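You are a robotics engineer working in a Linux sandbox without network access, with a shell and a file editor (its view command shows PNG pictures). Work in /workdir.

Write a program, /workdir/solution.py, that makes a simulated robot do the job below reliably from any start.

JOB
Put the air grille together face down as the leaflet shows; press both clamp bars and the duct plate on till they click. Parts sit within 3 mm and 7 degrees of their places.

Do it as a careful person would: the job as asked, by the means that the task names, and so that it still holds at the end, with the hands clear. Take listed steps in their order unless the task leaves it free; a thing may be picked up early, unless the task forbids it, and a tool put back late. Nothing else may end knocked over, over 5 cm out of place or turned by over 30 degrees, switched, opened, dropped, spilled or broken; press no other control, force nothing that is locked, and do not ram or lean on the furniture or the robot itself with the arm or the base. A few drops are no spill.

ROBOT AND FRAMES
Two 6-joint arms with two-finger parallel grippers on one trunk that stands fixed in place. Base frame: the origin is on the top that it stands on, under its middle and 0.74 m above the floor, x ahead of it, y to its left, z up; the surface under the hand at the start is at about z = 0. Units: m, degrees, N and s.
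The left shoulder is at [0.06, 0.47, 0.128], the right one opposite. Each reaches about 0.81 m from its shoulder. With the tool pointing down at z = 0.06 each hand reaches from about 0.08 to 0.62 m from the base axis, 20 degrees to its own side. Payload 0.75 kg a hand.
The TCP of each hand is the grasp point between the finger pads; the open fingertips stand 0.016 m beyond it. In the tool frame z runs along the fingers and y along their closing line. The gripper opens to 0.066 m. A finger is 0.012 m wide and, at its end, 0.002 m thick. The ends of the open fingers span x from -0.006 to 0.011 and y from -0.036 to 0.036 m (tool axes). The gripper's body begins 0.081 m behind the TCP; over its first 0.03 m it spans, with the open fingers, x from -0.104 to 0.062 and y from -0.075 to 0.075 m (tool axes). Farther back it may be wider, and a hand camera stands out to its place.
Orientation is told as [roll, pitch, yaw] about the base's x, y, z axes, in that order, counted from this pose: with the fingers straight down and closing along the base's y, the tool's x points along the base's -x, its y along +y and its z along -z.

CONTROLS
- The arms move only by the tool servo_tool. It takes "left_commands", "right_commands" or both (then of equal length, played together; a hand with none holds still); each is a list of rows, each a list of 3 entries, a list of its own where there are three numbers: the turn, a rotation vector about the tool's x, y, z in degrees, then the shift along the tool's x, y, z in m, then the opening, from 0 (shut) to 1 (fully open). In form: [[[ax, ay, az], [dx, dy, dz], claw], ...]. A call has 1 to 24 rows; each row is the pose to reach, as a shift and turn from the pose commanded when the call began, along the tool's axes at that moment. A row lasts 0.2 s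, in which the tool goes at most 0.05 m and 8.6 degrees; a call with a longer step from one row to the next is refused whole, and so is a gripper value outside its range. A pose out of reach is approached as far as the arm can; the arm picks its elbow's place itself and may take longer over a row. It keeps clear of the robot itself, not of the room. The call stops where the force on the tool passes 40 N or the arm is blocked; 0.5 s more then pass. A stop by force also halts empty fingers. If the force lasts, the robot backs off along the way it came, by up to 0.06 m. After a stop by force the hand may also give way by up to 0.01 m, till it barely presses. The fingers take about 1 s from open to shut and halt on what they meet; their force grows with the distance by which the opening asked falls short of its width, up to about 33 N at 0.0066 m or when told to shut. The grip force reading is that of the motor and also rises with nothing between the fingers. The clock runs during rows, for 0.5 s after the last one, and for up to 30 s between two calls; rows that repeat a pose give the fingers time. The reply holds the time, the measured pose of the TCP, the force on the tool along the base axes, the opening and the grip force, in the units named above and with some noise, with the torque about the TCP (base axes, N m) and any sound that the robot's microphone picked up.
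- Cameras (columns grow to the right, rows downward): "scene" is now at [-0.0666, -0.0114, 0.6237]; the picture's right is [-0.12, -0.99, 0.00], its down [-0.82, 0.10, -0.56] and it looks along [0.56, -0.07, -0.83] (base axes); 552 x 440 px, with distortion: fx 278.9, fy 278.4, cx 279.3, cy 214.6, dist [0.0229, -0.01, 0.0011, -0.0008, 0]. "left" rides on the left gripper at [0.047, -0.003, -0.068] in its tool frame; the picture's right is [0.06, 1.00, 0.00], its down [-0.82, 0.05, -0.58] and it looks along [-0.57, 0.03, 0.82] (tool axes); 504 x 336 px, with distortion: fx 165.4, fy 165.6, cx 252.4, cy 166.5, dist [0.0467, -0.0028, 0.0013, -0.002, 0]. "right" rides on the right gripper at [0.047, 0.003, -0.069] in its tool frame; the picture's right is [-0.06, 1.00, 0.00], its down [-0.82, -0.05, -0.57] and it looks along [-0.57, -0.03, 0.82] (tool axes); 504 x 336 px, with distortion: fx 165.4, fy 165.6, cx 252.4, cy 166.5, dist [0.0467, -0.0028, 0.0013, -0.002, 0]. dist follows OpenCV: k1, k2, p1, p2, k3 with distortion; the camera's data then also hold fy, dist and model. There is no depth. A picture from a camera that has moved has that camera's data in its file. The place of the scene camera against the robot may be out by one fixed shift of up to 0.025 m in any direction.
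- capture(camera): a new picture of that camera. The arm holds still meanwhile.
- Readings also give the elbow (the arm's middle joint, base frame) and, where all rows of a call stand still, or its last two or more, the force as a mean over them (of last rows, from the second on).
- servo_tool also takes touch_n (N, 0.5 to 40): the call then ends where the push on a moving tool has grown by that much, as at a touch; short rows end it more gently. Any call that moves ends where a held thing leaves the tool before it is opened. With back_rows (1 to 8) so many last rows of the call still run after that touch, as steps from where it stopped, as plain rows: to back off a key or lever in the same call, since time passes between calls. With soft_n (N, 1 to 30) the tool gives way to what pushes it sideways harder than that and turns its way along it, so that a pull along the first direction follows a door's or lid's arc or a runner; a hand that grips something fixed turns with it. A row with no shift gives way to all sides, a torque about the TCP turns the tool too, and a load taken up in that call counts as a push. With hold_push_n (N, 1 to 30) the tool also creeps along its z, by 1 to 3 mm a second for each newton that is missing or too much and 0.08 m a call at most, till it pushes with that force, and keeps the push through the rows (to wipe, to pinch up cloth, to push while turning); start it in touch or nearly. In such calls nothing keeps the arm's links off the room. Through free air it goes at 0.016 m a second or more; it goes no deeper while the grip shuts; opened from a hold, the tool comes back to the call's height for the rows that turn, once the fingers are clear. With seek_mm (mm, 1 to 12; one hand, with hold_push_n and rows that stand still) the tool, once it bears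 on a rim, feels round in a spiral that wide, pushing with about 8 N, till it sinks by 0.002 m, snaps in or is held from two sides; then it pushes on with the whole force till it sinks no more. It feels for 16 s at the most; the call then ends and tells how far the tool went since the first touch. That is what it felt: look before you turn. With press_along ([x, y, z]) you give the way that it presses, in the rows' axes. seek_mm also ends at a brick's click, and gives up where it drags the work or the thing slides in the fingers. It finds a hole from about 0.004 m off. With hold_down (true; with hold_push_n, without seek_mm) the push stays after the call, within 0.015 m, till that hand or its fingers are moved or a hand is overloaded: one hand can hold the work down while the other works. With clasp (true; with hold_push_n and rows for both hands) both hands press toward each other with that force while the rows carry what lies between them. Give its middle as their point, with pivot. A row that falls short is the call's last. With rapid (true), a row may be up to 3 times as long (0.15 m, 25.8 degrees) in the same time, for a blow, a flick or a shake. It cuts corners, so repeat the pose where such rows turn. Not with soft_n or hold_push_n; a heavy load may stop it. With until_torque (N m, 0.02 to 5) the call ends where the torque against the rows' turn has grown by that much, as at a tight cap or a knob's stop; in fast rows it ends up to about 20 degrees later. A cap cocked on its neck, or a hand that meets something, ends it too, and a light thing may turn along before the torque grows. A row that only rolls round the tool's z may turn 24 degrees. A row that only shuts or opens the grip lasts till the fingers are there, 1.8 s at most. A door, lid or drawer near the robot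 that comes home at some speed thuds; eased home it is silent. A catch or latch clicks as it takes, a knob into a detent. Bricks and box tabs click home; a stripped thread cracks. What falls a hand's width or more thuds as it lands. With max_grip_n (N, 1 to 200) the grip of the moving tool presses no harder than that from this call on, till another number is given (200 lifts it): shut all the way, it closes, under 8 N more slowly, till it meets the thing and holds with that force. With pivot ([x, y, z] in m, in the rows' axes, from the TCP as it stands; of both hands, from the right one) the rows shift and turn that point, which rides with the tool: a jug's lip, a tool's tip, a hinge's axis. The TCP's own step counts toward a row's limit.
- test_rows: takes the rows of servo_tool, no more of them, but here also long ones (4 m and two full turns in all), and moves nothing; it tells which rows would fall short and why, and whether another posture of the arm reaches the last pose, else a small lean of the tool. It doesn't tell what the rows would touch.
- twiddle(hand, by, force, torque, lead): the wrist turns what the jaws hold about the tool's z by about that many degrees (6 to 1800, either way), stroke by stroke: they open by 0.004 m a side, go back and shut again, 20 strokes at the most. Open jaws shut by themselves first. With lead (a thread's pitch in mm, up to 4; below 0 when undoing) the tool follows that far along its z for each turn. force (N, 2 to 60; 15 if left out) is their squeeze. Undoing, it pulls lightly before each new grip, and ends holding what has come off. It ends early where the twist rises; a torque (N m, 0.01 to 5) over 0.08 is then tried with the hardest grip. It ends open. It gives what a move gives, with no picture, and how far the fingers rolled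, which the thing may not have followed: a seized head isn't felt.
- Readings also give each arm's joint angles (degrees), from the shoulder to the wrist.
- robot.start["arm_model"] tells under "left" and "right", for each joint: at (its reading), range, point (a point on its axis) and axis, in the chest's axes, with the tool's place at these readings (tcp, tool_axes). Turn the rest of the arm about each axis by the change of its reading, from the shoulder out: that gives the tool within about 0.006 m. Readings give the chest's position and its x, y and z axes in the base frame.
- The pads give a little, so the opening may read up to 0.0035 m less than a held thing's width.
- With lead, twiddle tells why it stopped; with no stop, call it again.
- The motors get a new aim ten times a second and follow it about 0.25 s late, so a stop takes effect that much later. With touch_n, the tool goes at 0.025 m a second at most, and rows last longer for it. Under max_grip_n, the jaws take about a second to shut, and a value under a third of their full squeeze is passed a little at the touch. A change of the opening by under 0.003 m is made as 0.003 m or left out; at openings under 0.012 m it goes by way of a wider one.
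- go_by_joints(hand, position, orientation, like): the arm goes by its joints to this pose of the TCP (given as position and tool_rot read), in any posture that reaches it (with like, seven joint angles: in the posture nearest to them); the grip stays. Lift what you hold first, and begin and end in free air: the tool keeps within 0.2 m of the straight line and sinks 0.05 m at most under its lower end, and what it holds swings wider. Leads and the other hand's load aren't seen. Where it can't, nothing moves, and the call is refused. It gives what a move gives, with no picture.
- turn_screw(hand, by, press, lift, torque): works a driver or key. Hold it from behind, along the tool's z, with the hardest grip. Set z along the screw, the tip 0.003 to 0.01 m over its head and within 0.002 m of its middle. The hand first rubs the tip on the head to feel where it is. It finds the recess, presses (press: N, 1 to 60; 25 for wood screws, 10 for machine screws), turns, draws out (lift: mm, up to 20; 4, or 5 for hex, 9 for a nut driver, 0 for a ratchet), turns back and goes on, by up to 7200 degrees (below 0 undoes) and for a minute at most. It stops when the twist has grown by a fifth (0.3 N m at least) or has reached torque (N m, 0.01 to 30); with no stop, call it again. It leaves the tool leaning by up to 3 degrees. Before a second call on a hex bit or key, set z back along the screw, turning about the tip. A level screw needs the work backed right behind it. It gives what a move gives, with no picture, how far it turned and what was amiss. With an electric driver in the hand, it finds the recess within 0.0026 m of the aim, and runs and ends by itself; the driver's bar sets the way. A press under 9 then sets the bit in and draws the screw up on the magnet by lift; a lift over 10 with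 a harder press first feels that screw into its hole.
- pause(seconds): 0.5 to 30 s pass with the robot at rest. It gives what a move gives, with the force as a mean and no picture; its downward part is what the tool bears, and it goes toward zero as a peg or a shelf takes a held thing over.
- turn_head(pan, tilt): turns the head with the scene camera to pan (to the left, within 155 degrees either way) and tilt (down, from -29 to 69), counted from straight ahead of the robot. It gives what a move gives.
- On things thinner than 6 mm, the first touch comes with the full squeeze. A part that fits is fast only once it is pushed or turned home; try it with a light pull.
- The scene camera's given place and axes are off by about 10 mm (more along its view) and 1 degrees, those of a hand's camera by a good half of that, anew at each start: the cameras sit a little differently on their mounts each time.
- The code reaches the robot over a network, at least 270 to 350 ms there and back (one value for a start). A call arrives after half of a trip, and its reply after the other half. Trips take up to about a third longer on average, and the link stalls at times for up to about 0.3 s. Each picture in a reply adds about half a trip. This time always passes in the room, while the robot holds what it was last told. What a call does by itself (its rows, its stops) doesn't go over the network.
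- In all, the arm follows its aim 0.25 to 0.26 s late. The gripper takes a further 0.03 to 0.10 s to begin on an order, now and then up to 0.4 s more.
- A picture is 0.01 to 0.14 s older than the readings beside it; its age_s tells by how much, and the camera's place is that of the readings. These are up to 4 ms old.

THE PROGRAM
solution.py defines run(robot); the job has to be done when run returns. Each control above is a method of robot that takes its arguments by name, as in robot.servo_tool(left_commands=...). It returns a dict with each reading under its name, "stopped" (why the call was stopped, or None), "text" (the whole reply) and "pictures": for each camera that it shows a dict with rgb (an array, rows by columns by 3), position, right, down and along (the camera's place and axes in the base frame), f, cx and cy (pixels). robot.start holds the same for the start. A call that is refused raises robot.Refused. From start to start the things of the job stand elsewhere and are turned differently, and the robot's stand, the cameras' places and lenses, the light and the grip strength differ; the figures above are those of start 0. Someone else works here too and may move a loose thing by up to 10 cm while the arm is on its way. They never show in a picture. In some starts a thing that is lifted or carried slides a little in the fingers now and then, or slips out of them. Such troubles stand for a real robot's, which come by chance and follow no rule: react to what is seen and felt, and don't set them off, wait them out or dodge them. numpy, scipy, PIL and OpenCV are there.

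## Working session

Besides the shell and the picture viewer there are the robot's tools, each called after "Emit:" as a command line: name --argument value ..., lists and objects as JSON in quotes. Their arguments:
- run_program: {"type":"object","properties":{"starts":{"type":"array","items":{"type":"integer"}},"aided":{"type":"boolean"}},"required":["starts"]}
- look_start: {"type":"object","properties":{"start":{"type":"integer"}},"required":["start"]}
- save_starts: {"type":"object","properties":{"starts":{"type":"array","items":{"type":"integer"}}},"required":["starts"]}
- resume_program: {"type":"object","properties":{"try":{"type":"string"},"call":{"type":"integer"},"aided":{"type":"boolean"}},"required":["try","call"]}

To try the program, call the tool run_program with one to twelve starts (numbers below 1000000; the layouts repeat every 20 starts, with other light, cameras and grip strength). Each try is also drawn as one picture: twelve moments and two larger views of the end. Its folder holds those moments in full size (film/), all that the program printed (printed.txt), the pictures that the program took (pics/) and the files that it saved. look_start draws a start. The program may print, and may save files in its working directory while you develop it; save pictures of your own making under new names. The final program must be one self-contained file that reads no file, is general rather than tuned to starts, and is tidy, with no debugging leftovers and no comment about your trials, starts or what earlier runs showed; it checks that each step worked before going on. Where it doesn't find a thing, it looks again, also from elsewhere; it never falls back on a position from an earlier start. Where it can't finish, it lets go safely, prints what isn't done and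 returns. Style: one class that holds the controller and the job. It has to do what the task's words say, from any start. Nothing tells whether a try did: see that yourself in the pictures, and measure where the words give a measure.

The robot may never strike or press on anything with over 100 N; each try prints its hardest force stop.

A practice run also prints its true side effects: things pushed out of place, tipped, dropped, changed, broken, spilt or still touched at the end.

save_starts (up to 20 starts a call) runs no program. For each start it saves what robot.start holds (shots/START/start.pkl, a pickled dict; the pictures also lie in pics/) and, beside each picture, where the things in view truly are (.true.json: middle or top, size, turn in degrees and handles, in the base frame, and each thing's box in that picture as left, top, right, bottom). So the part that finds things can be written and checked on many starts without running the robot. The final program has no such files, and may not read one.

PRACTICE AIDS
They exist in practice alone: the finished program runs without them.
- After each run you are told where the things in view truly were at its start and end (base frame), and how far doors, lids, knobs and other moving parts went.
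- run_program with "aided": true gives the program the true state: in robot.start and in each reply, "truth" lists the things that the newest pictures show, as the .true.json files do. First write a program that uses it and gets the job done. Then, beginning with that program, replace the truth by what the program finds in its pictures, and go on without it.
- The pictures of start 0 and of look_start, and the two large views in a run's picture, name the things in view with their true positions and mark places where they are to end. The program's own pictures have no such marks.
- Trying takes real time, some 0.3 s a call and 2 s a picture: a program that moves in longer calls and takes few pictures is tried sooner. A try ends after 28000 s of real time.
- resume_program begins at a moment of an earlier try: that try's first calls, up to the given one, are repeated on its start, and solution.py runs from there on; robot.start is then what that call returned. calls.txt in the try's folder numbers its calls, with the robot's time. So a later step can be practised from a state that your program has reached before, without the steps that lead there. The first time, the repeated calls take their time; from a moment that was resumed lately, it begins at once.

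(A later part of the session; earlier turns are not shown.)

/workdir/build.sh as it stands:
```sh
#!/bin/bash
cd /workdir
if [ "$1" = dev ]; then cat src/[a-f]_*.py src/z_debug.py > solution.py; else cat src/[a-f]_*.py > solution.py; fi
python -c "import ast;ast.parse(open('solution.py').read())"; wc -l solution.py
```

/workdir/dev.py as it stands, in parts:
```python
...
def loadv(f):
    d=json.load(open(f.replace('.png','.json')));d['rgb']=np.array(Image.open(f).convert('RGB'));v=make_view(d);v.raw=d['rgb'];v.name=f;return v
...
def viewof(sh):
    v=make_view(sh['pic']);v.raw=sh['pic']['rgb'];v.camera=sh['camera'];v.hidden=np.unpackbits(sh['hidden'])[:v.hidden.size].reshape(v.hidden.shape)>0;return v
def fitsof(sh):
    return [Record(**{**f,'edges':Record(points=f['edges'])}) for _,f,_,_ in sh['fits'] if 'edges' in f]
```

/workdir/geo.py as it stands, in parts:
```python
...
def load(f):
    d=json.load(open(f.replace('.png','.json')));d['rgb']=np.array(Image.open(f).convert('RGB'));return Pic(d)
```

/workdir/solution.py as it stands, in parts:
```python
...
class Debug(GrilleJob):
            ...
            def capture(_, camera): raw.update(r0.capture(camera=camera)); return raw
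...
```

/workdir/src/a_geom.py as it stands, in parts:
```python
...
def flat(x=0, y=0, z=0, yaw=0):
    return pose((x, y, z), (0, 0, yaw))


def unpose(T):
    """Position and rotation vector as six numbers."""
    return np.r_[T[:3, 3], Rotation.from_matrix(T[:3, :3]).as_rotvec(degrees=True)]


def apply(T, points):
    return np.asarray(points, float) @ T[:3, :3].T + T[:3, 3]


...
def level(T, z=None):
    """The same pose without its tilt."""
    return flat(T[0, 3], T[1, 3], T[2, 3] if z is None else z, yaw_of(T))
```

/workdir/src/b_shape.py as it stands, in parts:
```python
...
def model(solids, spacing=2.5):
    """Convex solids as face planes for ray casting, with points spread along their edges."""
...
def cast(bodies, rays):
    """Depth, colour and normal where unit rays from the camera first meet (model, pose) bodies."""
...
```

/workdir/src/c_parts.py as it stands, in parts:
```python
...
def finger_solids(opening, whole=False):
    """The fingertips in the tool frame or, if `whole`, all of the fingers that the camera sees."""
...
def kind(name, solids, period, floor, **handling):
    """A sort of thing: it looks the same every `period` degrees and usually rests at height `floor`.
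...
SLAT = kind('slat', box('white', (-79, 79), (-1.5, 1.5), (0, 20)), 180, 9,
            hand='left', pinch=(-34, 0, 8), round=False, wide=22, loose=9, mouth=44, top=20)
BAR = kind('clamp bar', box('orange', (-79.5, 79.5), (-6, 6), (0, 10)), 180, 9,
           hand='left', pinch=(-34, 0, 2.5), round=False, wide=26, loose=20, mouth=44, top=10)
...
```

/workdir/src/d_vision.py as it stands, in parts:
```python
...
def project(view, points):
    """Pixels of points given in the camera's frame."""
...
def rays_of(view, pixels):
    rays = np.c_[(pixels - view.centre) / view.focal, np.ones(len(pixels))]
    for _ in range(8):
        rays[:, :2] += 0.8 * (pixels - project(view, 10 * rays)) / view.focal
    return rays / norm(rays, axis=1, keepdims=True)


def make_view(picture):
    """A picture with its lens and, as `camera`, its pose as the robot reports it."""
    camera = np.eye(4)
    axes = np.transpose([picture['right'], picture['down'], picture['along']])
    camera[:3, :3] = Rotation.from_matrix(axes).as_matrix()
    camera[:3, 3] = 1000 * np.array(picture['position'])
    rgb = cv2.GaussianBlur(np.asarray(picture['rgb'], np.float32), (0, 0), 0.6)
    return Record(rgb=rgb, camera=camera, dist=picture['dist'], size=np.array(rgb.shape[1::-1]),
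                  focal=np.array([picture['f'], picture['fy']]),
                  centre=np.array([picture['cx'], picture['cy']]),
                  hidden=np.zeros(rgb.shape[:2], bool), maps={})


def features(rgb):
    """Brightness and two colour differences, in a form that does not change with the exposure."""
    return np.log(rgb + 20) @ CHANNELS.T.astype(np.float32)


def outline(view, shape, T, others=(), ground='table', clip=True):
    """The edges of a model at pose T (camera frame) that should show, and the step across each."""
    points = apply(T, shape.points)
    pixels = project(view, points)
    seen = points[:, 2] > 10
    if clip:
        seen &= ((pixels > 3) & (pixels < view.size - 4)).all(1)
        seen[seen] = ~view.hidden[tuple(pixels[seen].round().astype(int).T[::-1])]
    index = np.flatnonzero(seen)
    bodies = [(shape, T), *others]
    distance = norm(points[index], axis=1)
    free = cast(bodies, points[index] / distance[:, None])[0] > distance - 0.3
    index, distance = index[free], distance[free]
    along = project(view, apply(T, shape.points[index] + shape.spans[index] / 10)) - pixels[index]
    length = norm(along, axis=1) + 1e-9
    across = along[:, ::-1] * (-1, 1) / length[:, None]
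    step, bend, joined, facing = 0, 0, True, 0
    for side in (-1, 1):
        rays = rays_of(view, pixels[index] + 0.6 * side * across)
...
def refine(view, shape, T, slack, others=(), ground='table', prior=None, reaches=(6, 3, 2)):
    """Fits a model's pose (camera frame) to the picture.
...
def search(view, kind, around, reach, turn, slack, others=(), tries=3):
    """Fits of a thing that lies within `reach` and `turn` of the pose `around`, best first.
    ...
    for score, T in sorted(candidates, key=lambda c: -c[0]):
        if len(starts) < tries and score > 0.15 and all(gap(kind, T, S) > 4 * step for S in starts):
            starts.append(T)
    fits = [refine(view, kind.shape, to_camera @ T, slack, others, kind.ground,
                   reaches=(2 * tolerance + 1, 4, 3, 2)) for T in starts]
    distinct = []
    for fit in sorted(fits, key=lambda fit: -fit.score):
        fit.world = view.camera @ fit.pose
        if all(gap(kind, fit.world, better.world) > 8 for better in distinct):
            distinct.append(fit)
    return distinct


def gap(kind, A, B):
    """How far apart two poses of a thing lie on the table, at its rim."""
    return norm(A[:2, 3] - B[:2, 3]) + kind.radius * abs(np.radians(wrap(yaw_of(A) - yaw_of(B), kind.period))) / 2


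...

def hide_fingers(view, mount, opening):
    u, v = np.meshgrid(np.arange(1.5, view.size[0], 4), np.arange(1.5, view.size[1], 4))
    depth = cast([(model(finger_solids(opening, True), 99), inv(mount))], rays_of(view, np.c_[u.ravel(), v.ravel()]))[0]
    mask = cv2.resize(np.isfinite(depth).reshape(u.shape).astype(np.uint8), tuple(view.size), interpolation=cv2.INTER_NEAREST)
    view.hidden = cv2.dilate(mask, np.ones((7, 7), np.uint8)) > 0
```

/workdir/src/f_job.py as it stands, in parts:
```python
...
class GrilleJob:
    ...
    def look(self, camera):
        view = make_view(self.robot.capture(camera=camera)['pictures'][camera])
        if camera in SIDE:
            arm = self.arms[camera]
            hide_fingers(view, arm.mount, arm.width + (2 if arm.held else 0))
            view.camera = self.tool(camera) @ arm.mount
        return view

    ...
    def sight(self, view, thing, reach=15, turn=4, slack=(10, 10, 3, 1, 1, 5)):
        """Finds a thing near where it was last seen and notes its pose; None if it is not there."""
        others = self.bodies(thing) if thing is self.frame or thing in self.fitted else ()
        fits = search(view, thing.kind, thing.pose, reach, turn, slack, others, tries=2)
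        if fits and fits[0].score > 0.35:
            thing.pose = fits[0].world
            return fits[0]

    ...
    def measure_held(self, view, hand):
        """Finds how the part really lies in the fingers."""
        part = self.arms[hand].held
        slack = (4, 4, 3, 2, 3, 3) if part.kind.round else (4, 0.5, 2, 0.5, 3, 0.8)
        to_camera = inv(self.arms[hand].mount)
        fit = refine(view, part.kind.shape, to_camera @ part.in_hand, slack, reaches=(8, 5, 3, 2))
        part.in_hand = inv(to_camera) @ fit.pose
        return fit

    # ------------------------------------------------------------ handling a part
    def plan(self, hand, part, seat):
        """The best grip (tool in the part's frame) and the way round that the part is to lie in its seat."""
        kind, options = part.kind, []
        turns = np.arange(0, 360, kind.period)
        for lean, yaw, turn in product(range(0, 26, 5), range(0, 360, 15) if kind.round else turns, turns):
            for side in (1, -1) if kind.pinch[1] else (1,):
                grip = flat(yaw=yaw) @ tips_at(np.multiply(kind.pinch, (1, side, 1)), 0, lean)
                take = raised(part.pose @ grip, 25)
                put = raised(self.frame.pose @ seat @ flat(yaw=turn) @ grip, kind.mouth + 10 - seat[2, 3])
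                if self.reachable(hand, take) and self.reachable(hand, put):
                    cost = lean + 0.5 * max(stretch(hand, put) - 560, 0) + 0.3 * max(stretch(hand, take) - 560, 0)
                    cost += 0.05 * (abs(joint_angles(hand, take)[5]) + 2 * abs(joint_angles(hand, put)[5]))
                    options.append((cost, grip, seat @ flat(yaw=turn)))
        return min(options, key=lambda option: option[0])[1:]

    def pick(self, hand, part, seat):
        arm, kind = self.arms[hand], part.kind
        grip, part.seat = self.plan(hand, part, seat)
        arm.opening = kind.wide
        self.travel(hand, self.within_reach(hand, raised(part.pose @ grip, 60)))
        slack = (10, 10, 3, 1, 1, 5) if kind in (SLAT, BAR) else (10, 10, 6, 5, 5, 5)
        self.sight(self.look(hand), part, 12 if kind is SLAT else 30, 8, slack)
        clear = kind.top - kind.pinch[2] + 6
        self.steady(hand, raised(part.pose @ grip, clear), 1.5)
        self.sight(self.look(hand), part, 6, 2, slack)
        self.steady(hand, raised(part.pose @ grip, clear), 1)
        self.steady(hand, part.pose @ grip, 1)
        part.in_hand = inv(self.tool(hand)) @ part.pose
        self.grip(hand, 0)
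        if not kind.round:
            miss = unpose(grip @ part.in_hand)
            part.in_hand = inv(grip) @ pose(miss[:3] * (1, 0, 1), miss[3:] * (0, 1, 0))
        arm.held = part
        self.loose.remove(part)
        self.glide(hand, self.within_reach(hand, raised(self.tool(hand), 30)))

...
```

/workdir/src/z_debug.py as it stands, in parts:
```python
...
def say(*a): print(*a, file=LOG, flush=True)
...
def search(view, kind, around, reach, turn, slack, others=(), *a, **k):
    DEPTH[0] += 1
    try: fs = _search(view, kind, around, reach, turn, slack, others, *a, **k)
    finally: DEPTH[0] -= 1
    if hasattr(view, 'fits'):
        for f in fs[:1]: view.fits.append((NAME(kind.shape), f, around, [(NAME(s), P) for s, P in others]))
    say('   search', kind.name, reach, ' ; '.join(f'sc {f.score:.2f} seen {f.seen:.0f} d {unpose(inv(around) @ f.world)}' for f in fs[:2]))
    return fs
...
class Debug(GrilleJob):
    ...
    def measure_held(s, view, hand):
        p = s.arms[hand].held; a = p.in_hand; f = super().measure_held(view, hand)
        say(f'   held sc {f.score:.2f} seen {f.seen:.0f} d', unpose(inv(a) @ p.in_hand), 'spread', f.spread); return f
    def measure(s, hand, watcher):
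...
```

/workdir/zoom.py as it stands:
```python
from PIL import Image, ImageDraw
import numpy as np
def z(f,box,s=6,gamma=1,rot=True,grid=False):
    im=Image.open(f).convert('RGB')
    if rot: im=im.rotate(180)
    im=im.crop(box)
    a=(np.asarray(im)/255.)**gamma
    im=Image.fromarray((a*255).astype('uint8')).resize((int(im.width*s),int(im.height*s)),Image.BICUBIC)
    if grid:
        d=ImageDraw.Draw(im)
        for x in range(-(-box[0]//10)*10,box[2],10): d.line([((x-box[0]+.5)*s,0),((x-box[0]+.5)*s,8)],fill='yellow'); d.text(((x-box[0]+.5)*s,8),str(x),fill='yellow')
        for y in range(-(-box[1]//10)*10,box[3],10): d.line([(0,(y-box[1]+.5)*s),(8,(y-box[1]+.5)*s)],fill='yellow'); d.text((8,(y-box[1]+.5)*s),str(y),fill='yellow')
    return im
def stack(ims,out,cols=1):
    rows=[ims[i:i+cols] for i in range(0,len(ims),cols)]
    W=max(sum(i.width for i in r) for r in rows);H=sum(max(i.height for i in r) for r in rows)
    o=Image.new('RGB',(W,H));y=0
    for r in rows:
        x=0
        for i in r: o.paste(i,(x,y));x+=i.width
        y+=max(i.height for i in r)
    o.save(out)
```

View /workdir/v/a.png

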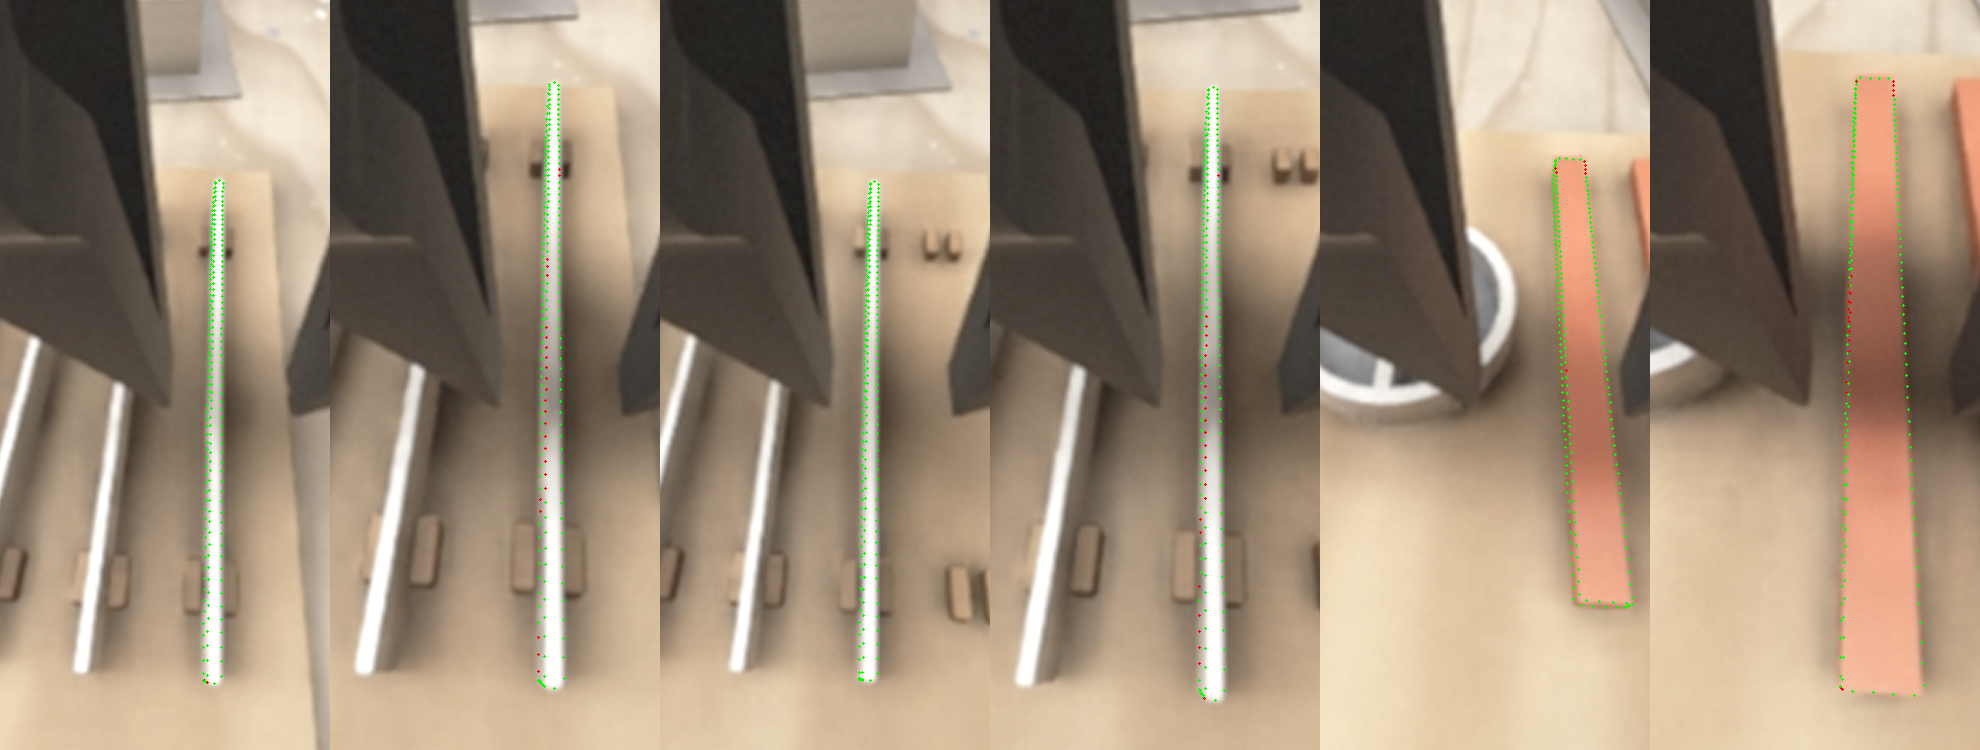

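```bash
cd /workdir && python - <<'E'
s=open('src/d_vision.py').read()
s=s.replace("""        seen[seen] = ~view.hidden[tuple(pixels[seen].round().astype(int).T[::-1])]
    index = np.flatnonzero(seen)
    bodies = [(shape, T), *others]
""","""        seen[seen] = ~view.hidden[tuple(pixels[seen].round().astype(int).T[::-1])] | (shape.emphasis[seen] > 1)
    index = np.flatnonzero(seen)
    bodies = [(shape, T), *others, *view.fingers]
""").replace("hidden=np.zeros(rgb.shape[:2], bool), maps={})","hidden=np.zeros(rgb.shape[:2], bool), fingers=[], maps={})")
a=s.index("def hide_fingers")
s=s[:a]+'''def hide_fingers(view, mount, opening):
    """Marks the part of a hand camera's picture that its own fingers cover."""
    view.fingers = [(model(finger_solids(opening, whole=True), 99), inv(mount))]
    u, v = np.meshgrid(np.arange(1.5, view.size[0], 4), np.arange(1.5, view.size[1], 4))
    covered = np.isfinite(cast(view.fingers, rays_of(view, np.c_[u.ravel(), v.ravel()]))[0]).reshape(u.shape)
    covered = cv2.resize(covered.astype(np.uint8), tuple(view.size), interpolation=cv2.INTER_NEAREST)
    view.hidden = cv2.dilate(covered, np.ones((7, 7), np.uint8)) > 0


def redness(view, points):
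    """How much redder than most of the picture it is at these points (camera frame)."""
    u, v = np.clip(project(view, points).round(), 0, view.size - 1).astype(int).T
    if view.hidden[v, u].all():
        return 0
    usual = np.median(features(view.rgb[::4, ::4][~view.hidden[::4, ::4]])[:, 1])
    return np.median(features(view.rgb[v, u][~view.hidden[v, u]])[:, 1]) - usual
'''
s=s.replace("""        if all(gap(kind, fit.world, better.world) > 8 for better in distinct):
""","""        if kind is BAR and redness(view, apply(fit.pose, [(x, 0, 10) for x in range(-70, 71, 10)])) < 0.42:
            continue
        if all(gap(kind, fit.world, better.world) > 8 for better in distinct):
""")
# when not clipping (sweep) the fingers must not remove edges
s=s.replace("bodies = [(shape, T), *others, *view.fingers]","bodies = [(shape, T), *others, *(view.fingers if clip else ())]")
open('src/d_vision.py','w').write(s)

s=open('src/f_job.py').read()
s=s.replace("""        slack = (4, 4, 3, 2, 3, 3) if part.kind.round else (4, 0.5, 2, 0.5, 3, 0.8)
        to_camera = inv(self.arms[hand].mount)
        fit = refine(view, part.kind.shape, to_camera @ part.in_hand, slack, reaches=(8, 5, 3, 2))
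""","""        slack = (4, 0.5, 0.8, 0.5, 1, 0.8) if part.kind in (SLAT, BAR) else (3, 3, 2, 2, 2, 3)
        to_camera = inv(self.arms[hand].mount)
        fit = refine(view, part.kind.shape, to_camera @ part.in_hand, slack, prior=to_camera @ part.as_taken,
                     reaches=(8, 5, 3, 2))
""")
s=s.replace("        arm.held = part\n","        arm.held, part.as_taken = part, part.in_hand\n")
s=s.replace("""                    options.append(""","""                    if kind in (SLAT, BAR):
                        cost += 3 * max((grip @ self.arms[hand].mount)[0, 3] + 88, 0)
                    options.append(""")
s=s.replace("""        slack = (10, 10, 3, 1, 1, 5) if kind in (SLAT, BAR) else (10, 10, 6, 5, 5, 5)
        self.sight(self.look(hand), part, 12 if kind is SLAT else 30, 8, slack)
""","""        slack = (10, 10, 4, 0.5, 0.5, 5) if kind in (SLAT, BAR) else (10, 10, 6, 5, 5, 5)
        assert self.sight(self.look(hand), part, 12 if kind is SLAT else 30, 8, slack)
        if kind in (SLAT, BAR):
            part.pose = level(part.pose)
""").replace("        self.sight(self.look(hand), part, 6, 2, slack)\n","        assert self.sight(self.look(hand), part, 6, 2, slack)\n")
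s=s.replace("        part.in_hand = inv(to_camera) @ fit.pose\n","        part.in_hand = inv(to_camera) @ fit.pose\n        assert fit.score > 0.3\n")
s=s.replace("hide_fingers(view, arm.mount, arm.width + (2 if arm.held else 0))","hide_fingers(view, arm.mount, arm.width + (1 if arm.held else 0))")
open('src/f_job.py','w').write(s)
s=open('src/z_debug.py').read()
s=s.replace("say('   search', kind.name, reach, ' ; '.join(f'sc {f.score:.2f} seen {f.seen:.0f} d {unpose(inv(around) @ f.world)}' for f in fs[:2]))",
"say('   search', kind.name, reach, ' ; '.join(f'sc {f.score:.2f} seen {f.seen:.0f} d {unpose(inv(around) @ f.world)}' for f in fs[:1]), [round(float(f.score), 2) for f in fs[1:3]])")
s=s.replace("'spread', f.spread)","'tot', unpose(inv(p.as_taken) @ p.in_hand), 'spr', f.spread[[0, 2, 4]])")
open('src/z_debug.py','w').write(s)
s=open('dev.py').read()
s=s.replace(".reshape(v.hidden.shape)>0;return v",".reshape(v.hidden.shape)>0\n    if sh['cam']!='scene': hide_fingers(v,sh['mounts'][sh['cam']],sh['widths'][sh['cam']]+1)\n    return v")
open('dev.py','w').write(s)
E
./build.sh dev; cat > t5.py <<'E'
from dev import *
for s in range(20):
    v=loadv(f'shots/{s}/pics/000_scene.png');th=json.load(open(f'shots/{s}/pics/000_scene.true.json'))['things']
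    fs=search(v,BAR,flat(350,0,9),400,180,(30,30,10,2,2,10),tries=11)
    B=[np.array(t['centre'][:2])*1000 for t in th if t['name']=='clamp bar']
    print(s,[(round(float(f.score),2),int(min(norm(f.world[:2,3]-b) for b in B)),round(float(redness(v,apply(f.pose,[(x,0,10) for x in range(-70,71,10)]))),2)) for f in fs[:5]])
E
python t5.py
```

```text
933 solution.py
0 [(0.9, 12, 0.75), (0.89, 15, 0.73), (0.69, 26, 0.68), (0.48, 15, 0.68), (0.45, 9, 0.7)]
1 [(0.9, 2, 0.53), (0.87, 11, 0.55), (0.78, 16, 0.54), (0.72, 22, 0.55), (0.69, 42, 0.53)]
2 [(0.9, 20, 0.62), (0.8, 27, 0.6), (0.56, 13, 0.63), (0.37, 29, 0.56), (0.37, 18, 0.59)]
3 [(0.89, 13, 0.53), (0.86, 16, 0.55), (0.66, 24, 0.5), (0.48, 19, 0.53), (0.43, 19, 0.55)]
4 [(0.87, 21, 0.55), (0.85, 5, 0.72), (0.8, 13, 0.59), (0.65, 29, 0.53), (0.64, 28, 0.56)]
5 [(0.87, 28, 0.62), (0.84, 25, 0.62), (0.67, 59, 0.61), (0.66, 60, 0.61), (0.49, 26, 0.59)]
6 [(0.87, 27, 0.49), (0.76, 27, 0.52), (0.43, 21, 0.53)]
7 [(0.88, 34, 0.52), (0.86, 30, 0.61), (0.64, 65, 0.52), (0.58, 20, 0.52), (0.52, 24, 0.51)]
8 [(0.88, 25, 0.65), (0.85, 24, 0.63), (0.66, 37, 0.63), (0.65, 46, 0.63), (0.63, 33, 0.62)]
9 [(0.87, 17, 0.76), (0.84, 16, 0.58), (0.64, 20, 0.78), (0.62, 50, 0.62), (0.6, 39, 0.55)]
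10 [(0.84, 18, 0.54), (0.84, 18, 0.59), (0.82, 34, 0.71), (0.66, 44, 0.52), (0.6, 42, 0.52)]
11 [(0.88, 4, 0.62), (0.83, 7, 0.65), (0.68, 14, 0.65), (0.56, 16, 0.68), (0.47, 3, 0.67)]
12 [(0.89, 31, 0.58), (0.85, 18, 0.64), (0.69, 55, 0.56), (0.6, 31, 0.58), (0.46, 13, 0.57)]
13 [(0.88, 12, 0.6), (0.87, 18, 0.6), (0.68, 47, 0.7), (0.53, 9, 0.65), (0.44, 17, 0.62)]
14 [(0.85, 14, 0.52), (0.83, 23, 0.7), (0.7, 40, 0.53), (0.45, 18, 0.6), (0.39, 23, 0.57)]
15 [(0.89, 25, 0.62), (0.89, 18, 0.65), (0.69, 27, 0.59), (0.68, 11, 0.65), (0.53, 11, 0.66)]
16 [(0.9, 13, 0.65), (0.89, 17, 0.65), (0.73, 24, 0.64), (0.46, 19, 0.66), (0.42, 18, 0.52)]
17 [(0.86, 9, 0.64), (0.85, 9, 0.78), (0.79, 5, 0.62), (0.5, 16, 0.65), (0.46, 12, 0.65)]
18 [(0.9, 23, 0.66), (0.74, 18, 0.56), (0.47, 22, 0.55), (0.43, 5, 0.43)]
19 [(0.87, 14, 0.59), (0.78, 12, 0.56), (0.55, 26, 0.51), (0.46, 7, 0.55), (0.42, 16, 0.58)]
```

Emit:
run_program --starts '[2]' --aided true

```text
start 2: the program ran to its end; ended at 296 s after 119 calls; force stops 0; side effects: none; picture: runs/011_start2/film.png
truly, at the start (base frame, m): grille frame middle [0.29, 0.009, 0.022], turned -78.0 degrees; grille slat middle [0.168, 0.27, 0.019], turned -86.0 degrees; grille slat middle [0.196, 0.272, 0.019], turned -86.0 degrees; grille slat middle [0.224, 0.274, 0.019], turned -86.0 degrees; grille slat middle [0.252, 0.276, 0.019], turned -86.0 degrees; grille slat middle [0.28, 0.277, 0.019], turned -86.0 degrees; grille slat middle [0.308, 0.279, 0.019], turned -86.0 degrees; grille slat middle [0.336, 0.281, 0.019], turned -86.0 degrees; filter cassette middle [0.247, -0.25, 0.021], turned -89.0 degrees; draught shutter middle [0.459, 0.289, 0.028], turned -86.0 degrees; clamp bar middle [0.37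, 0.283, 0.014], turned 4.0 degrees; clamp bar middle [0.402, 0.285, 0.014], turned 4.0 degrees; duct plate middle [0.442, -0.247, 0.032], turned -89.0 degrees; grille slat board middle [0.323, 0.28, 0.009], turned -86.0 degrees; grille filter board middle [0.347, -0.249, 0.005], turned -89.0 degrees; air grille leaflet middle [0.628, 0.002, 0.133], turned -89.0 degrees
truly, at the end (base frame, m): grille frame middle [0.289, 0.009, 0.022], turned -78.0 degrees; grille slat middle [0.23, -0.002, 0.014], turned 102.0 degrees; grille slat middle [0.25, 0.002, 0.014], turned 102.0 degrees; grille slat middle [0.224, 0.274, 0.019], turned -86.0 degrees; grille slat middle [0.252, 0.276, 0.019], turned -86.0 degrees; grille slat middle [0.28, 0.277, 0.019], turned -86.0 degrees; grille slat middle [0.308, 0.279, 0.019], turned -86.0 degrees; grille slat middle [0.336, 0.281, 0.019], turned -86.0 degrees; filter cassette middle [0.247, -0.25, 0.021], turned -89.0 degrees; draught shutter middle [0.459, 0.289, 0.028], turned -86.0 degrees; clamp bar middle [0.37, 0.283, 0.014], turned 4.0 degrees; clamp bar middle [0.279, 0.058, 0.03], turned 102.0 degrees; duct plate middle [0.442, -0.247, 0.032], turned -89.0 degrees; grille slat board middle [0.323, 0.28, 0.009], turned -86.0 degrees; grille filter board middle [0.347, -0.249, 0.005], turned -89.0 degrees; air grille leaflet middle [0.628, 0.002, 0.133], turned -89.0 degrees
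 run
    self.pick(kind.hand, part, seat)
    ~~~~~~~~~^^^^^^^^^^^^^^^^^^^^^^^
  File "solution.py", line 752, in pick
    assert self.sight(self.look(hand), part, 12 if kind is SLAT else 30, 8, slack)
           ~~~~~~~~~~^^^^^^^^^^^^^^^^^^^^^^^^^^^^^^^^^^^^^^^^^^^^^^^^^^^^^^^^^^^^^
AssertionError
```

```bash
cd /workdir && grep -v "look\|search frame" runs/011_start2/dev.txt | sed -n '11,100p' | cut -c1-170
```

```text
offsets left [-0.  -0.5  0.2 -0.3 -1.6 -1.1] mount [11.1  1.5  2.3 -0.2  0.2  0. ]
PLAN slat [  0. -60.   5.] lean 10 at [172.1 270.2   9.    0.    0.   93. ]
   search slat 12 sc 0.87 seen 254 d [ 1.  -0.6 -1.8 -0.2  0.7  0.2] []
   search slat 6 sc 0.74 seen 268 d [-0.2  0.2  1.7  0.5  0.7  0. ] []
  grip 0 -> 1.8 #32 33.2
   held sc 0.65 seen 63 d [ 1.4  0.4 -0.  -0.1 -0.4 -0.4] tot [ 1.4  0.4 -0.  -0.1 -0.4 -0.4] spr [0.3 0.8 0.4]
   MEASURE [-1.6 -0.6 58.  -0.8  0.  -0.7] truth [-2.7 -0.8 57. ] yaw 0 tilt 1 F [-0.9, 3.7, -1.9]
   held sc 0.60 seen 63 d [-0.7 -0.2  0.   0.3  0.3  0.4] tot [ 0.7  0.2 -0.   0.2 -0.1 -0.1] spr [0.4 0.8 0.7]
   MEASURE [-2.  -0.5 41.   0.1  0.6  0.3] truth [-1.7 -1.  40. ] yaw 0 tilt 1 F [-0.6, 1.1, -0.8]
   held sc 0.62 seen 63 d [-0.1  0.   0.   0.   0.2 -0. ] tot [ 0.5  0.2 -0.   0.2  0.1 -0.1] spr [0.3 0.8 0.4]
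   MEASURE [ 0.5  0.6 43.2 -0.   0.  -0.1] truth [ 0.7  0.6 42. ] yaw 0 tilt 0 F [0.8, -0.4, 0.5]
   held sc 0.62 seen 63 d [ 0.4 -0.  -0.   0.  -0.7  0.1] tot [ 1.   0.1 -0.   0.2 -0.6 -0. ] spr [0.4 0.8 0.6]
   MEASURE [-1.  -0.  34.6  0.  -0.4 -0.1] truth [-1.5  0.  33. ] yaw 0 tilt 1 F [-0.1, 1.7, -1.0]
   held sc 0.68 seen 63 d [-0.2  0.   0.  -0.1  0.6 -0. ] tot [ 0.8  0.1 -0.   0.1 -0.  -0.1] spr [0.6 0.8 0.9]
   MEASURE [-1.1 -0.3 14.4 -0.4  0.6 -0.3] truth [-1.5  0.  12. ] yaw 0 tilt 1 F [-0.7, 0.0, -0.8]
   held sc 0.63 seen 65 d [-0.8 -0.  -0.  -0.1 -0.3 -0.1] tot [-0.1  0.1 -0.1  0.  -0.3 -0.1] spr [0.4 0.8 0.6]
   MEASURE [-1.6 -0.1  1.   0.3 -0.7  0. ] truth [-1.5  0.  -1. ] yaw 0 tilt 1 F [0.8, 1.0, -0.6]
  grip 9 -> 9.5 #60 0.0
PLAN slat [  0. -40.   5.] lean 10 at [200.  271.7   9.    0.    0.   93. ]
   search slat 12 sc 0.87 seen 252 d [ 1.  -0.6 -2.2 -0.1  0.6  0.1] []
   search slat 6 sc 0.74 seen 265 d [ 0.5 -0.1  2.   0.4  0.6 -0. ] []
  grip 0 -> 1.8 #70 32.7
   held sc 0.58 seen 63 d [-0.6  0.1 -0.   0.2  0.4 -0.1] tot [-0.6  0.1 -0.   0.2  0.4 -0.1] spr [0.3 0.8 0.4]
   MEASURE [-3.3  2.2 58.3 -0.   1.4  0.1] truth [-3.   1.8 57. ] yaw 0 tilt 2 F [-1.4, 4.5, -2.3]
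   held sc 0.61 seen 63 d [-0.   0.1 -0.  -0.   0.   0. ] tot [-0.6  0.2 -0.   0.2  0.4 -0. ] spr [0.3 0.8 0.4]
   MEASURE [-0.2  0.9 42.  -0.  -0.  -0.1] truth [-0.3  0.2 41. ] yaw 0 tilt 0 F [1.7, -2.8, -0.4]
   held sc 0.63 seen 63 d [ 0.2 -0.  -0.   0.  -0.3  0. ] tot [-0.4  0.2 -0.   0.2  0.  -0. ] spr [0.6 0.8 1. ]
   MEASURE [-1.   1.  35.6  0.  -0.2 -0.2] truth [-1.3  0.4 34. ] yaw 0 tilt 1 F [0.8, -1.3, -1.4]
   held sc 0.72 seen 63 d [ 0.1 -0.  -0.  -0.  -0.2  0. ] tot [-0.3  0.2 -0.1  0.1 -0.1  0. ] spr [0.5 0.8 0.9]
   MEASURE [ 0.2 -0.2 13.1 -0.2 -0.1 -0. ] truth [-0.5 -0.8 12. ] yaw 0 tilt 1 F [0.5, -1.4, -1.3]
   held sc 0.62 seen 67 d [-2.  0. -0. -0.  0.  0.] tot [-2.3  0.2 -0.1  0.1 -0.1  0. ] spr [0.5 0.8 0.9]
   MEASURE [-2.6 -0.   1.1  0.4 -0.   0.3] truth [-1.5 -0.6  0. ] yaw 0 tilt 1 F [-1.8, 4.0, -1.4]
  grip 9 -> 9.7 #89 0.0
PLAN clamp bar [-50.   0.  25.] lean 10 at [394.1 303.5   9.    0.    0.  -88.6]
   search clamp bar 30 sc 0.82 seen 164 d [20.4 12.3  0.2  0.  -0.1  2. ] [0.81]
   search clamp bar 6 sc 0.77 seen 292 d [-2.  -0.2  2.3 -0.2  0.4 -0.2] []
  grip 0 -> 10.8 #101 33.1
   held sc 0.51 seen 153 d [-0.6  0.   0.8 -0.2  0.3  0.1] tot [-0.6  0.   0.8 -0.2  0.3  0.1] spr [0.2 0.6 0.3]
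   MEASURE [ 0.8  0.5 42.1  0.8 -0.2  0.3] truth [ 1.6  0.8 41. ] yaw 0 tilt 1 F [0.4, 1.9, -1.0]
   held sc 0.66 seen 176 d [ 0.1 -0.4  0.   0.2  0.1 -0.4] tot [-0.4 -0.3  0.8  0.1  0.4 -0.3] spr [0.2 0.5 0.2]
   MEASURE [-0.3 -0.7 24.3  0.7 -0.1 -0.4] truth [ 0.4  0.  22. ] yaw -1 tilt 1 F [0.1, 0.5, -0.6]
   held sc 0.74 seen 180 d [ 0.3 -0.  -0.3  0.  -0.8  0. ] tot [-0.1 -0.4  0.5  0.1 -0.4 -0.3] spr [0.2 0.5 0.2]
   MEASURE [ 1.3 -0.  17.   0.1 -0.6  0.1] truth [ 1.6  0.8 15. ] yaw 0 tilt 1 F [-0.6, 1.4, -0.6]
   held sc 0.47 seen 163 d [ 2.2  0.5 -0.4  0.  -1.6  0.5] tot [ 2.1  0.1  0.1  0.1 -2.   0.2] spr [0.2 0.6 0.3]
   MEASURE [ 2.2 -0.5  2.  -0.5 -1.7  0.4] truth [0.4 0.  3. ] yaw 0 tilt 3 F [1.7, -0.8, 4.1]
  pressed [ 1.3 -1.8 -1.6] [-4.0, 6.4, 20.2]
   held sc 0.60 seen 177 d [-1.3 -0.4  1.2  0.2  0.9 -0.5] tot [ 0.7 -0.3  1.3  0.3 -1.1 -0.3] spr [0.2 0.6 0.3]
   MEASURE [ 1.2 -1.4  1.9 -1.5 -1.3 -0.3] truth [ 1.4 -0.2  0. ] yaw 0 tilt 1 F [-4.0, 6.4, 20.2]
  grip 20 -> 19.8 #114 0.1
PLAN clamp bar [50.  0. 25.] lean 10 at [423.1 302.7   9.    0.    0.  -88.3]
   search clamp bar 30  []
Traceback (most recent call last):
  File "solution.py", line 926, in run
    try: Debug(Spy(robot)).run()
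         ~~~~~~~~~~~~~~~~~~~~~^^
  File "solution.py", line 850, in run
    self.pick(kind.hand, part, seat)
    ~~~~~~~~~^^^^^^^^^^^^^^^^^^^^^^^
  File "solution.py", line 752, in pick
AssertionError
```

```bash
cd /workdir && sed -n '108,119p' runs/011_start2/calls.txt; grep -n "look" runs/011_start2/dev.txt | tail -5; cat > x_press.py <<'E'
def run(robot):
    def show(r):
        t=[(t['centre'],t['tilt']) for t in r.get('truth',[]) if 'bar' in t['name'] and t['centre'][1]<.2]
        print([l for l in r['text'].split('\n') if not l.startswith(('right','chest','head','left_j','left_e','left j','left_t'))],t)
    show(robot.start)
    row=[[0,0,0],[0,0,0],0]
    for f in (10,16,24,30):
        show(robot.servo_tool(left_commands=[row]*15,hold_push_n=f,press_along=[0.17,0,0.98]))
    robot.capture(camera='left')
E
cp x_press.py solution.py
```

```text
108 269.9 s servo_tool
109 270.4 s capture
110 273.3 s servo_tool
111 273.7 s capture
112 277.6 s servo_tool
113 278.0 s capture
114 281.2 s servo_tool
115 283.3 s servo_tool
116 284.4 s go_by_joints
117 290.1 s servo_tool
118 295.4 s servo_tool
119 295.9 s capture
98:  look 28 left #109 t=269.9 real=124
102:  look 29 left #111 t=273.3 real=126
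107:  look 30 left #113 t=277.6 real=129
113:  look 31 left #119 t=295.4 real=134
123:    assert self.sight(self.look(hand), part, 12 if kind is SLAT else 30, 8, slack)
```

Emit:
resume_program --try "011_start2" --call 111 --aided true

```text
start 2: the program ran to its end; ended at 290 s after 5 calls; force stops 0; side effects: ag slat1 is still touched; ag bar1 is still touched; picture: runs/012_start2/film.png
truly, at the start (base frame, m): grille frame middle [0.29, 0.009, 0.022], turned -78.0 degrees; grille slat middle [0.168, 0.27, 0.019], turned -86.0 degrees; grille slat middle [0.196, 0.272, 0.019], turned -86.0 degrees; grille slat middle [0.224, 0.274, 0.019], turned -86.0 degrees; grille slat middle [0.252, 0.276, 0.019], turned -86.0 degrees; grille slat middle [0.28, 0.277, 0.019], turned -86.0 degrees; grille slat middle [0.308, 0.279, 0.019], turned -86.0 degrees; grille slat middle [0.336, 0.281, 0.019], turned -86.0 degrees; filter cassette middle [0.247, -0.25, 0.021], turned -89.0 degrees; draught shutter middle [0.459, 0.289, 0.028], turned -86.0 degrees; clamp bar middle [0.37, 0.283, 0.014], turned 4.0 degrees; clamp bar middle [0.402, 0.285, 0.014], turned 4.0 degrees; duct plate middle [0.442, -0.247, 0.032], turned -89.0 degrees; grille slat board middle [0.323, 0.28, 0.009], turned -86.0 degrees; grille filter board middle [0.347, -0.249, 0.005], turned -89.0 degrees; air grille leaflet middle [0.628, 0.002, 0.133], turned -89.0 degrees
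truly, at the end (base frame, m): grille frame middle [0.291, 0.006, 0.022], turned -79.0 degrees; grille slat middle [0.232, -0.005, 0.014], turned 101.0 degrees; grille slat middle [0.251, -0.001, 0.014], turned 102.0 degrees; grille slat middle [0.224, 0.274, 0.019], turned -86.0 degrees; grille slat middle [0.252, 0.276, 0.019], turned -86.0 degrees; grille slat middle [0.28, 0.277, 0.019], turned -86.0 degrees; grille slat middle [0.308, 0.279, 0.019], turned -86.0 degrees; grille slat middle [0.336, 0.281, 0.019], turned -86.0 degrees; filter cassette middle [0.247, -0.25, 0.021], turned -89.0 degrees; draught shutter middle [0.459, 0.289, 0.028], turned -86.0 degrees; clamp bar middle [0.37, 0.283, 0.014], turned 4.0 degrees; clamp bar middle [0.281, 0.055, 0.029], turned 101.0 degrees; duct plate middle [0.442, -0.247, 0.032], turned -89.0 degrees; grille slat board middle [0.323, 0.28, 0.009], turned -86.0 degrees; grille filter board middle [0.347, -0.249, 0.005], turned -89.0 degrees; air grille leaflet middle [0.628, 0.002, 0.133], turned -89.0 degrees
['taken'] [([0.279, 0.06, 0.033], 3)]
['time: 277.8', 'left_position: [0.2495, 0.0588, 0.0396]', 'left_wrist_force: [-1.1, 2.4, 13.0]', 'left_mean force: [-1.1, 1.77, 11.12]', 'left_grip_width: 0.0108', 'left_finger_force: 32.9'] [([0.279, 0.059, 0.03], 1)]
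['time: 281.7', 'left_position: [0.25, 0.0582, 0.0395]', 'left_wrist_force: [-2.2, 4.8, 17.9]', 'left_mean force: [-2.24, 3.69, 17.08]', 'left_grip_width: 0.0108', 'left_finger_force: 32.6'] [([0.28, 0.058, 0.03], 1)]
['time: 285.6', 'left_position: [0.2509, 0.0567, 0.0391]', 'left_wrist_force: [-3.8, 6.3, 26.1]', 'left_mean force: [-3.77, 6.98, 24.81]', 'left_grip_width: 0.0108', 'left_finger_force: 33.0'] [([0.28, 0.057, 0.03], 2)]
['time: 289.5', 'left_position: [0.2517, 0.0551, 0.0382]', 'left_wrist_force: [-5.4, 9.5, 33.0]', 'left_mean force: [-5.0, 9.35, 31.28]', 'left_grip_width: 0.011', 'left_finger_force: 33.0', 'heard: snap'] [([0.281, 0.055, 0.029], 1)]
```

```bash
cd /workdir && cat > x_press.py <<'E'
import numpy as np
def run(robot):
    def show(r):
        t=[(t['centre'],t['tilt']) for t in r.get('truth',[]) if 'bar' in t['name'] and t['centre'][1]<.2]
        print([l for l in r['text'].split('\n') if l.startswith(('left_pos','left_mean','heard','stop'))],t)
    show(robot.start)
    fw=np.array([-.985,0,.174]);dn=np.array([.174,0,.985])
    show(robot.servo_tool(left_commands=[[[0,0,0],list(fw*.036+dn*d),0] for d in(0,0,0,.015,.03,.03)]))
    robot.capture(camera='left')
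    row=[[0,0,0],[0,0,0],0]
    for f in (8,12,15,18,21,24,27,30):
        r=robot.servo_tool(left_commands=[row]*15,hold_push_n=f,press_along=list(dn));print(f,end=' ');show(r)
        if 'snap' in r['text']: break
    robot.capture(camera='left')
E
cp x_press.py solution.py
```

```text
(no output)
```

Emit:
resume_program --try "011_start2" --call 116 --aided true

```text
start 2: the program ran to its end; ended at 319 s after 11 calls; force stops 0; side effects: ag bar1 is still touched; picture: runs/013_start2/film.png
truly, at the start (base frame, m): grille frame middle [0.29, 0.009, 0.022], turned -78.0 degrees; grille slat middle [0.168, 0.27, 0.019], turned -86.0 degrees; grille slat middle [0.196, 0.272, 0.019], turned -86.0 degrees; grille slat middle [0.224, 0.274, 0.019], turned -86.0 degrees; grille slat middle [0.252, 0.276, 0.019], turned -86.0 degrees; grille slat middle [0.28, 0.277, 0.019], turned -86.0 degrees; grille slat middle [0.308, 0.279, 0.019], turned -86.0 degrees; grille slat middle [0.336, 0.281, 0.019], turned -86.0 degrees; filter cassette middle [0.247, -0.25, 0.021], turned -89.0 degrees; draught shutter middle [0.459, 0.289, 0.028], turned -86.0 degrees; clamp bar middle [0.37, 0.283, 0.014], turned 4.0 degrees; clamp bar middle [0.402, 0.285, 0.014], turned 4.0 degrees; duct plate middle [0.442, -0.247, 0.032], turned -89.0 degrees; grille slat board middle [0.323, 0.28, 0.009], turned -86.0 degrees; grille filter board middle [0.347, -0.249, 0.005], turned -89.0 degrees; air grille leaflet middle [0.628, 0.002, 0.133], turned -89.0 degrees
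truly, at the end (base frame, m): grille frame middle [0.29, 0.008, 0.022], turned -78.0 degrees; grille slat middle [0.231, -0.003, 0.014], turned 102.0 degrees; grille slat middle [0.25, 0.001, 0.014], turned 102.0 degrees; grille slat middle [0.224, 0.274, 0.019], turned -86.0 degrees; grille slat middle [0.252, 0.276, 0.019], turned -86.0 degrees; grille slat middle [0.28, 0.277, 0.019], turned -86.0 degrees; grille slat middle [0.308, 0.279, 0.019], turned -86.0 degrees; grille slat middle [0.336, 0.281, 0.019], turned -86.0 degrees; filter cassette middle [0.247, -0.25, 0.021], turned -89.0 degrees; draught shutter middle [0.459, 0.289, 0.028], turned -86.0 degrees; clamp bar middle [0.37, 0.283, 0.014], turned 4.0 degrees; clamp bar middle [0.28, 0.058, 0.031], turned 102.0 degrees; duct plate middle [0.442, -0.247, 0.032], turned -89.0 degrees; grille slat board middle [0.323, 0.28, 0.009], turned -86.0 degrees; grille filter board middle [0.347, -0.249, 0.005], turned -89.0 degrees; air grille leaflet middle [0.628, 0.002, 0.133], turned -89.0 degrees
['left_position: [0.2492, 0.0589, 0.0755]'] [([0.279, 0.058, 0.03], 0)]
['left_position: [0.2852, 0.0628, 0.0604]'] [([0.279, 0.058, 0.03], 0)]
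8 ['left_position: [0.2862, 0.0607, 0.0485]', 'left_mean force: [-0.07, 0.76, 7.99]'] [([0.28, 0.058, 0.03], 13)]
12 ['left_position: [0.2865, 0.0598, 0.0481]', 'left_mean force: [-0.6, 1.82, 13.25]'] [([0.28, 0.058, 0.03], 14)]
15 ['left_position: [0.2869, 0.0589, 0.0479]', 'left_mean force: [-1.39, 2.79, 15.83]'] [([0.28, 0.058, 0.03], 16)]
18 ['left_position: [0.2868, 0.0591, 0.0418]', 'left_mean force: [-1.24, 2.97, 18.33]'] [([0.279, 0.058, 0.031], 61)]
21 ['left_position: [0.2869, 0.059, 0.0418]', 'left_mean force: [-2.08, 3.98, 22.35]'] [([0.279, 0.058, 0.031], 60)]
24 ['left_position: [0.2871, 0.059, 0.0418]', 'left_mean force: [-2.58, 5.23, 25.42]'] [([0.279, 0.058, 0.031], 60)]
27 ['left_position: [0.2872, 0.0589, 0.0417]', 'left_mean force: [-3.4, 6.53, 28.84]'] [([0.28, 0.058, 0.031], 61)]
30 ['left_position: [0.2873, 0.0588, 0.0417]', 'left_mean force: [-4.42, 8.37, 31.92]'] [([0.28, 0.058, 0.031], 61)]
```

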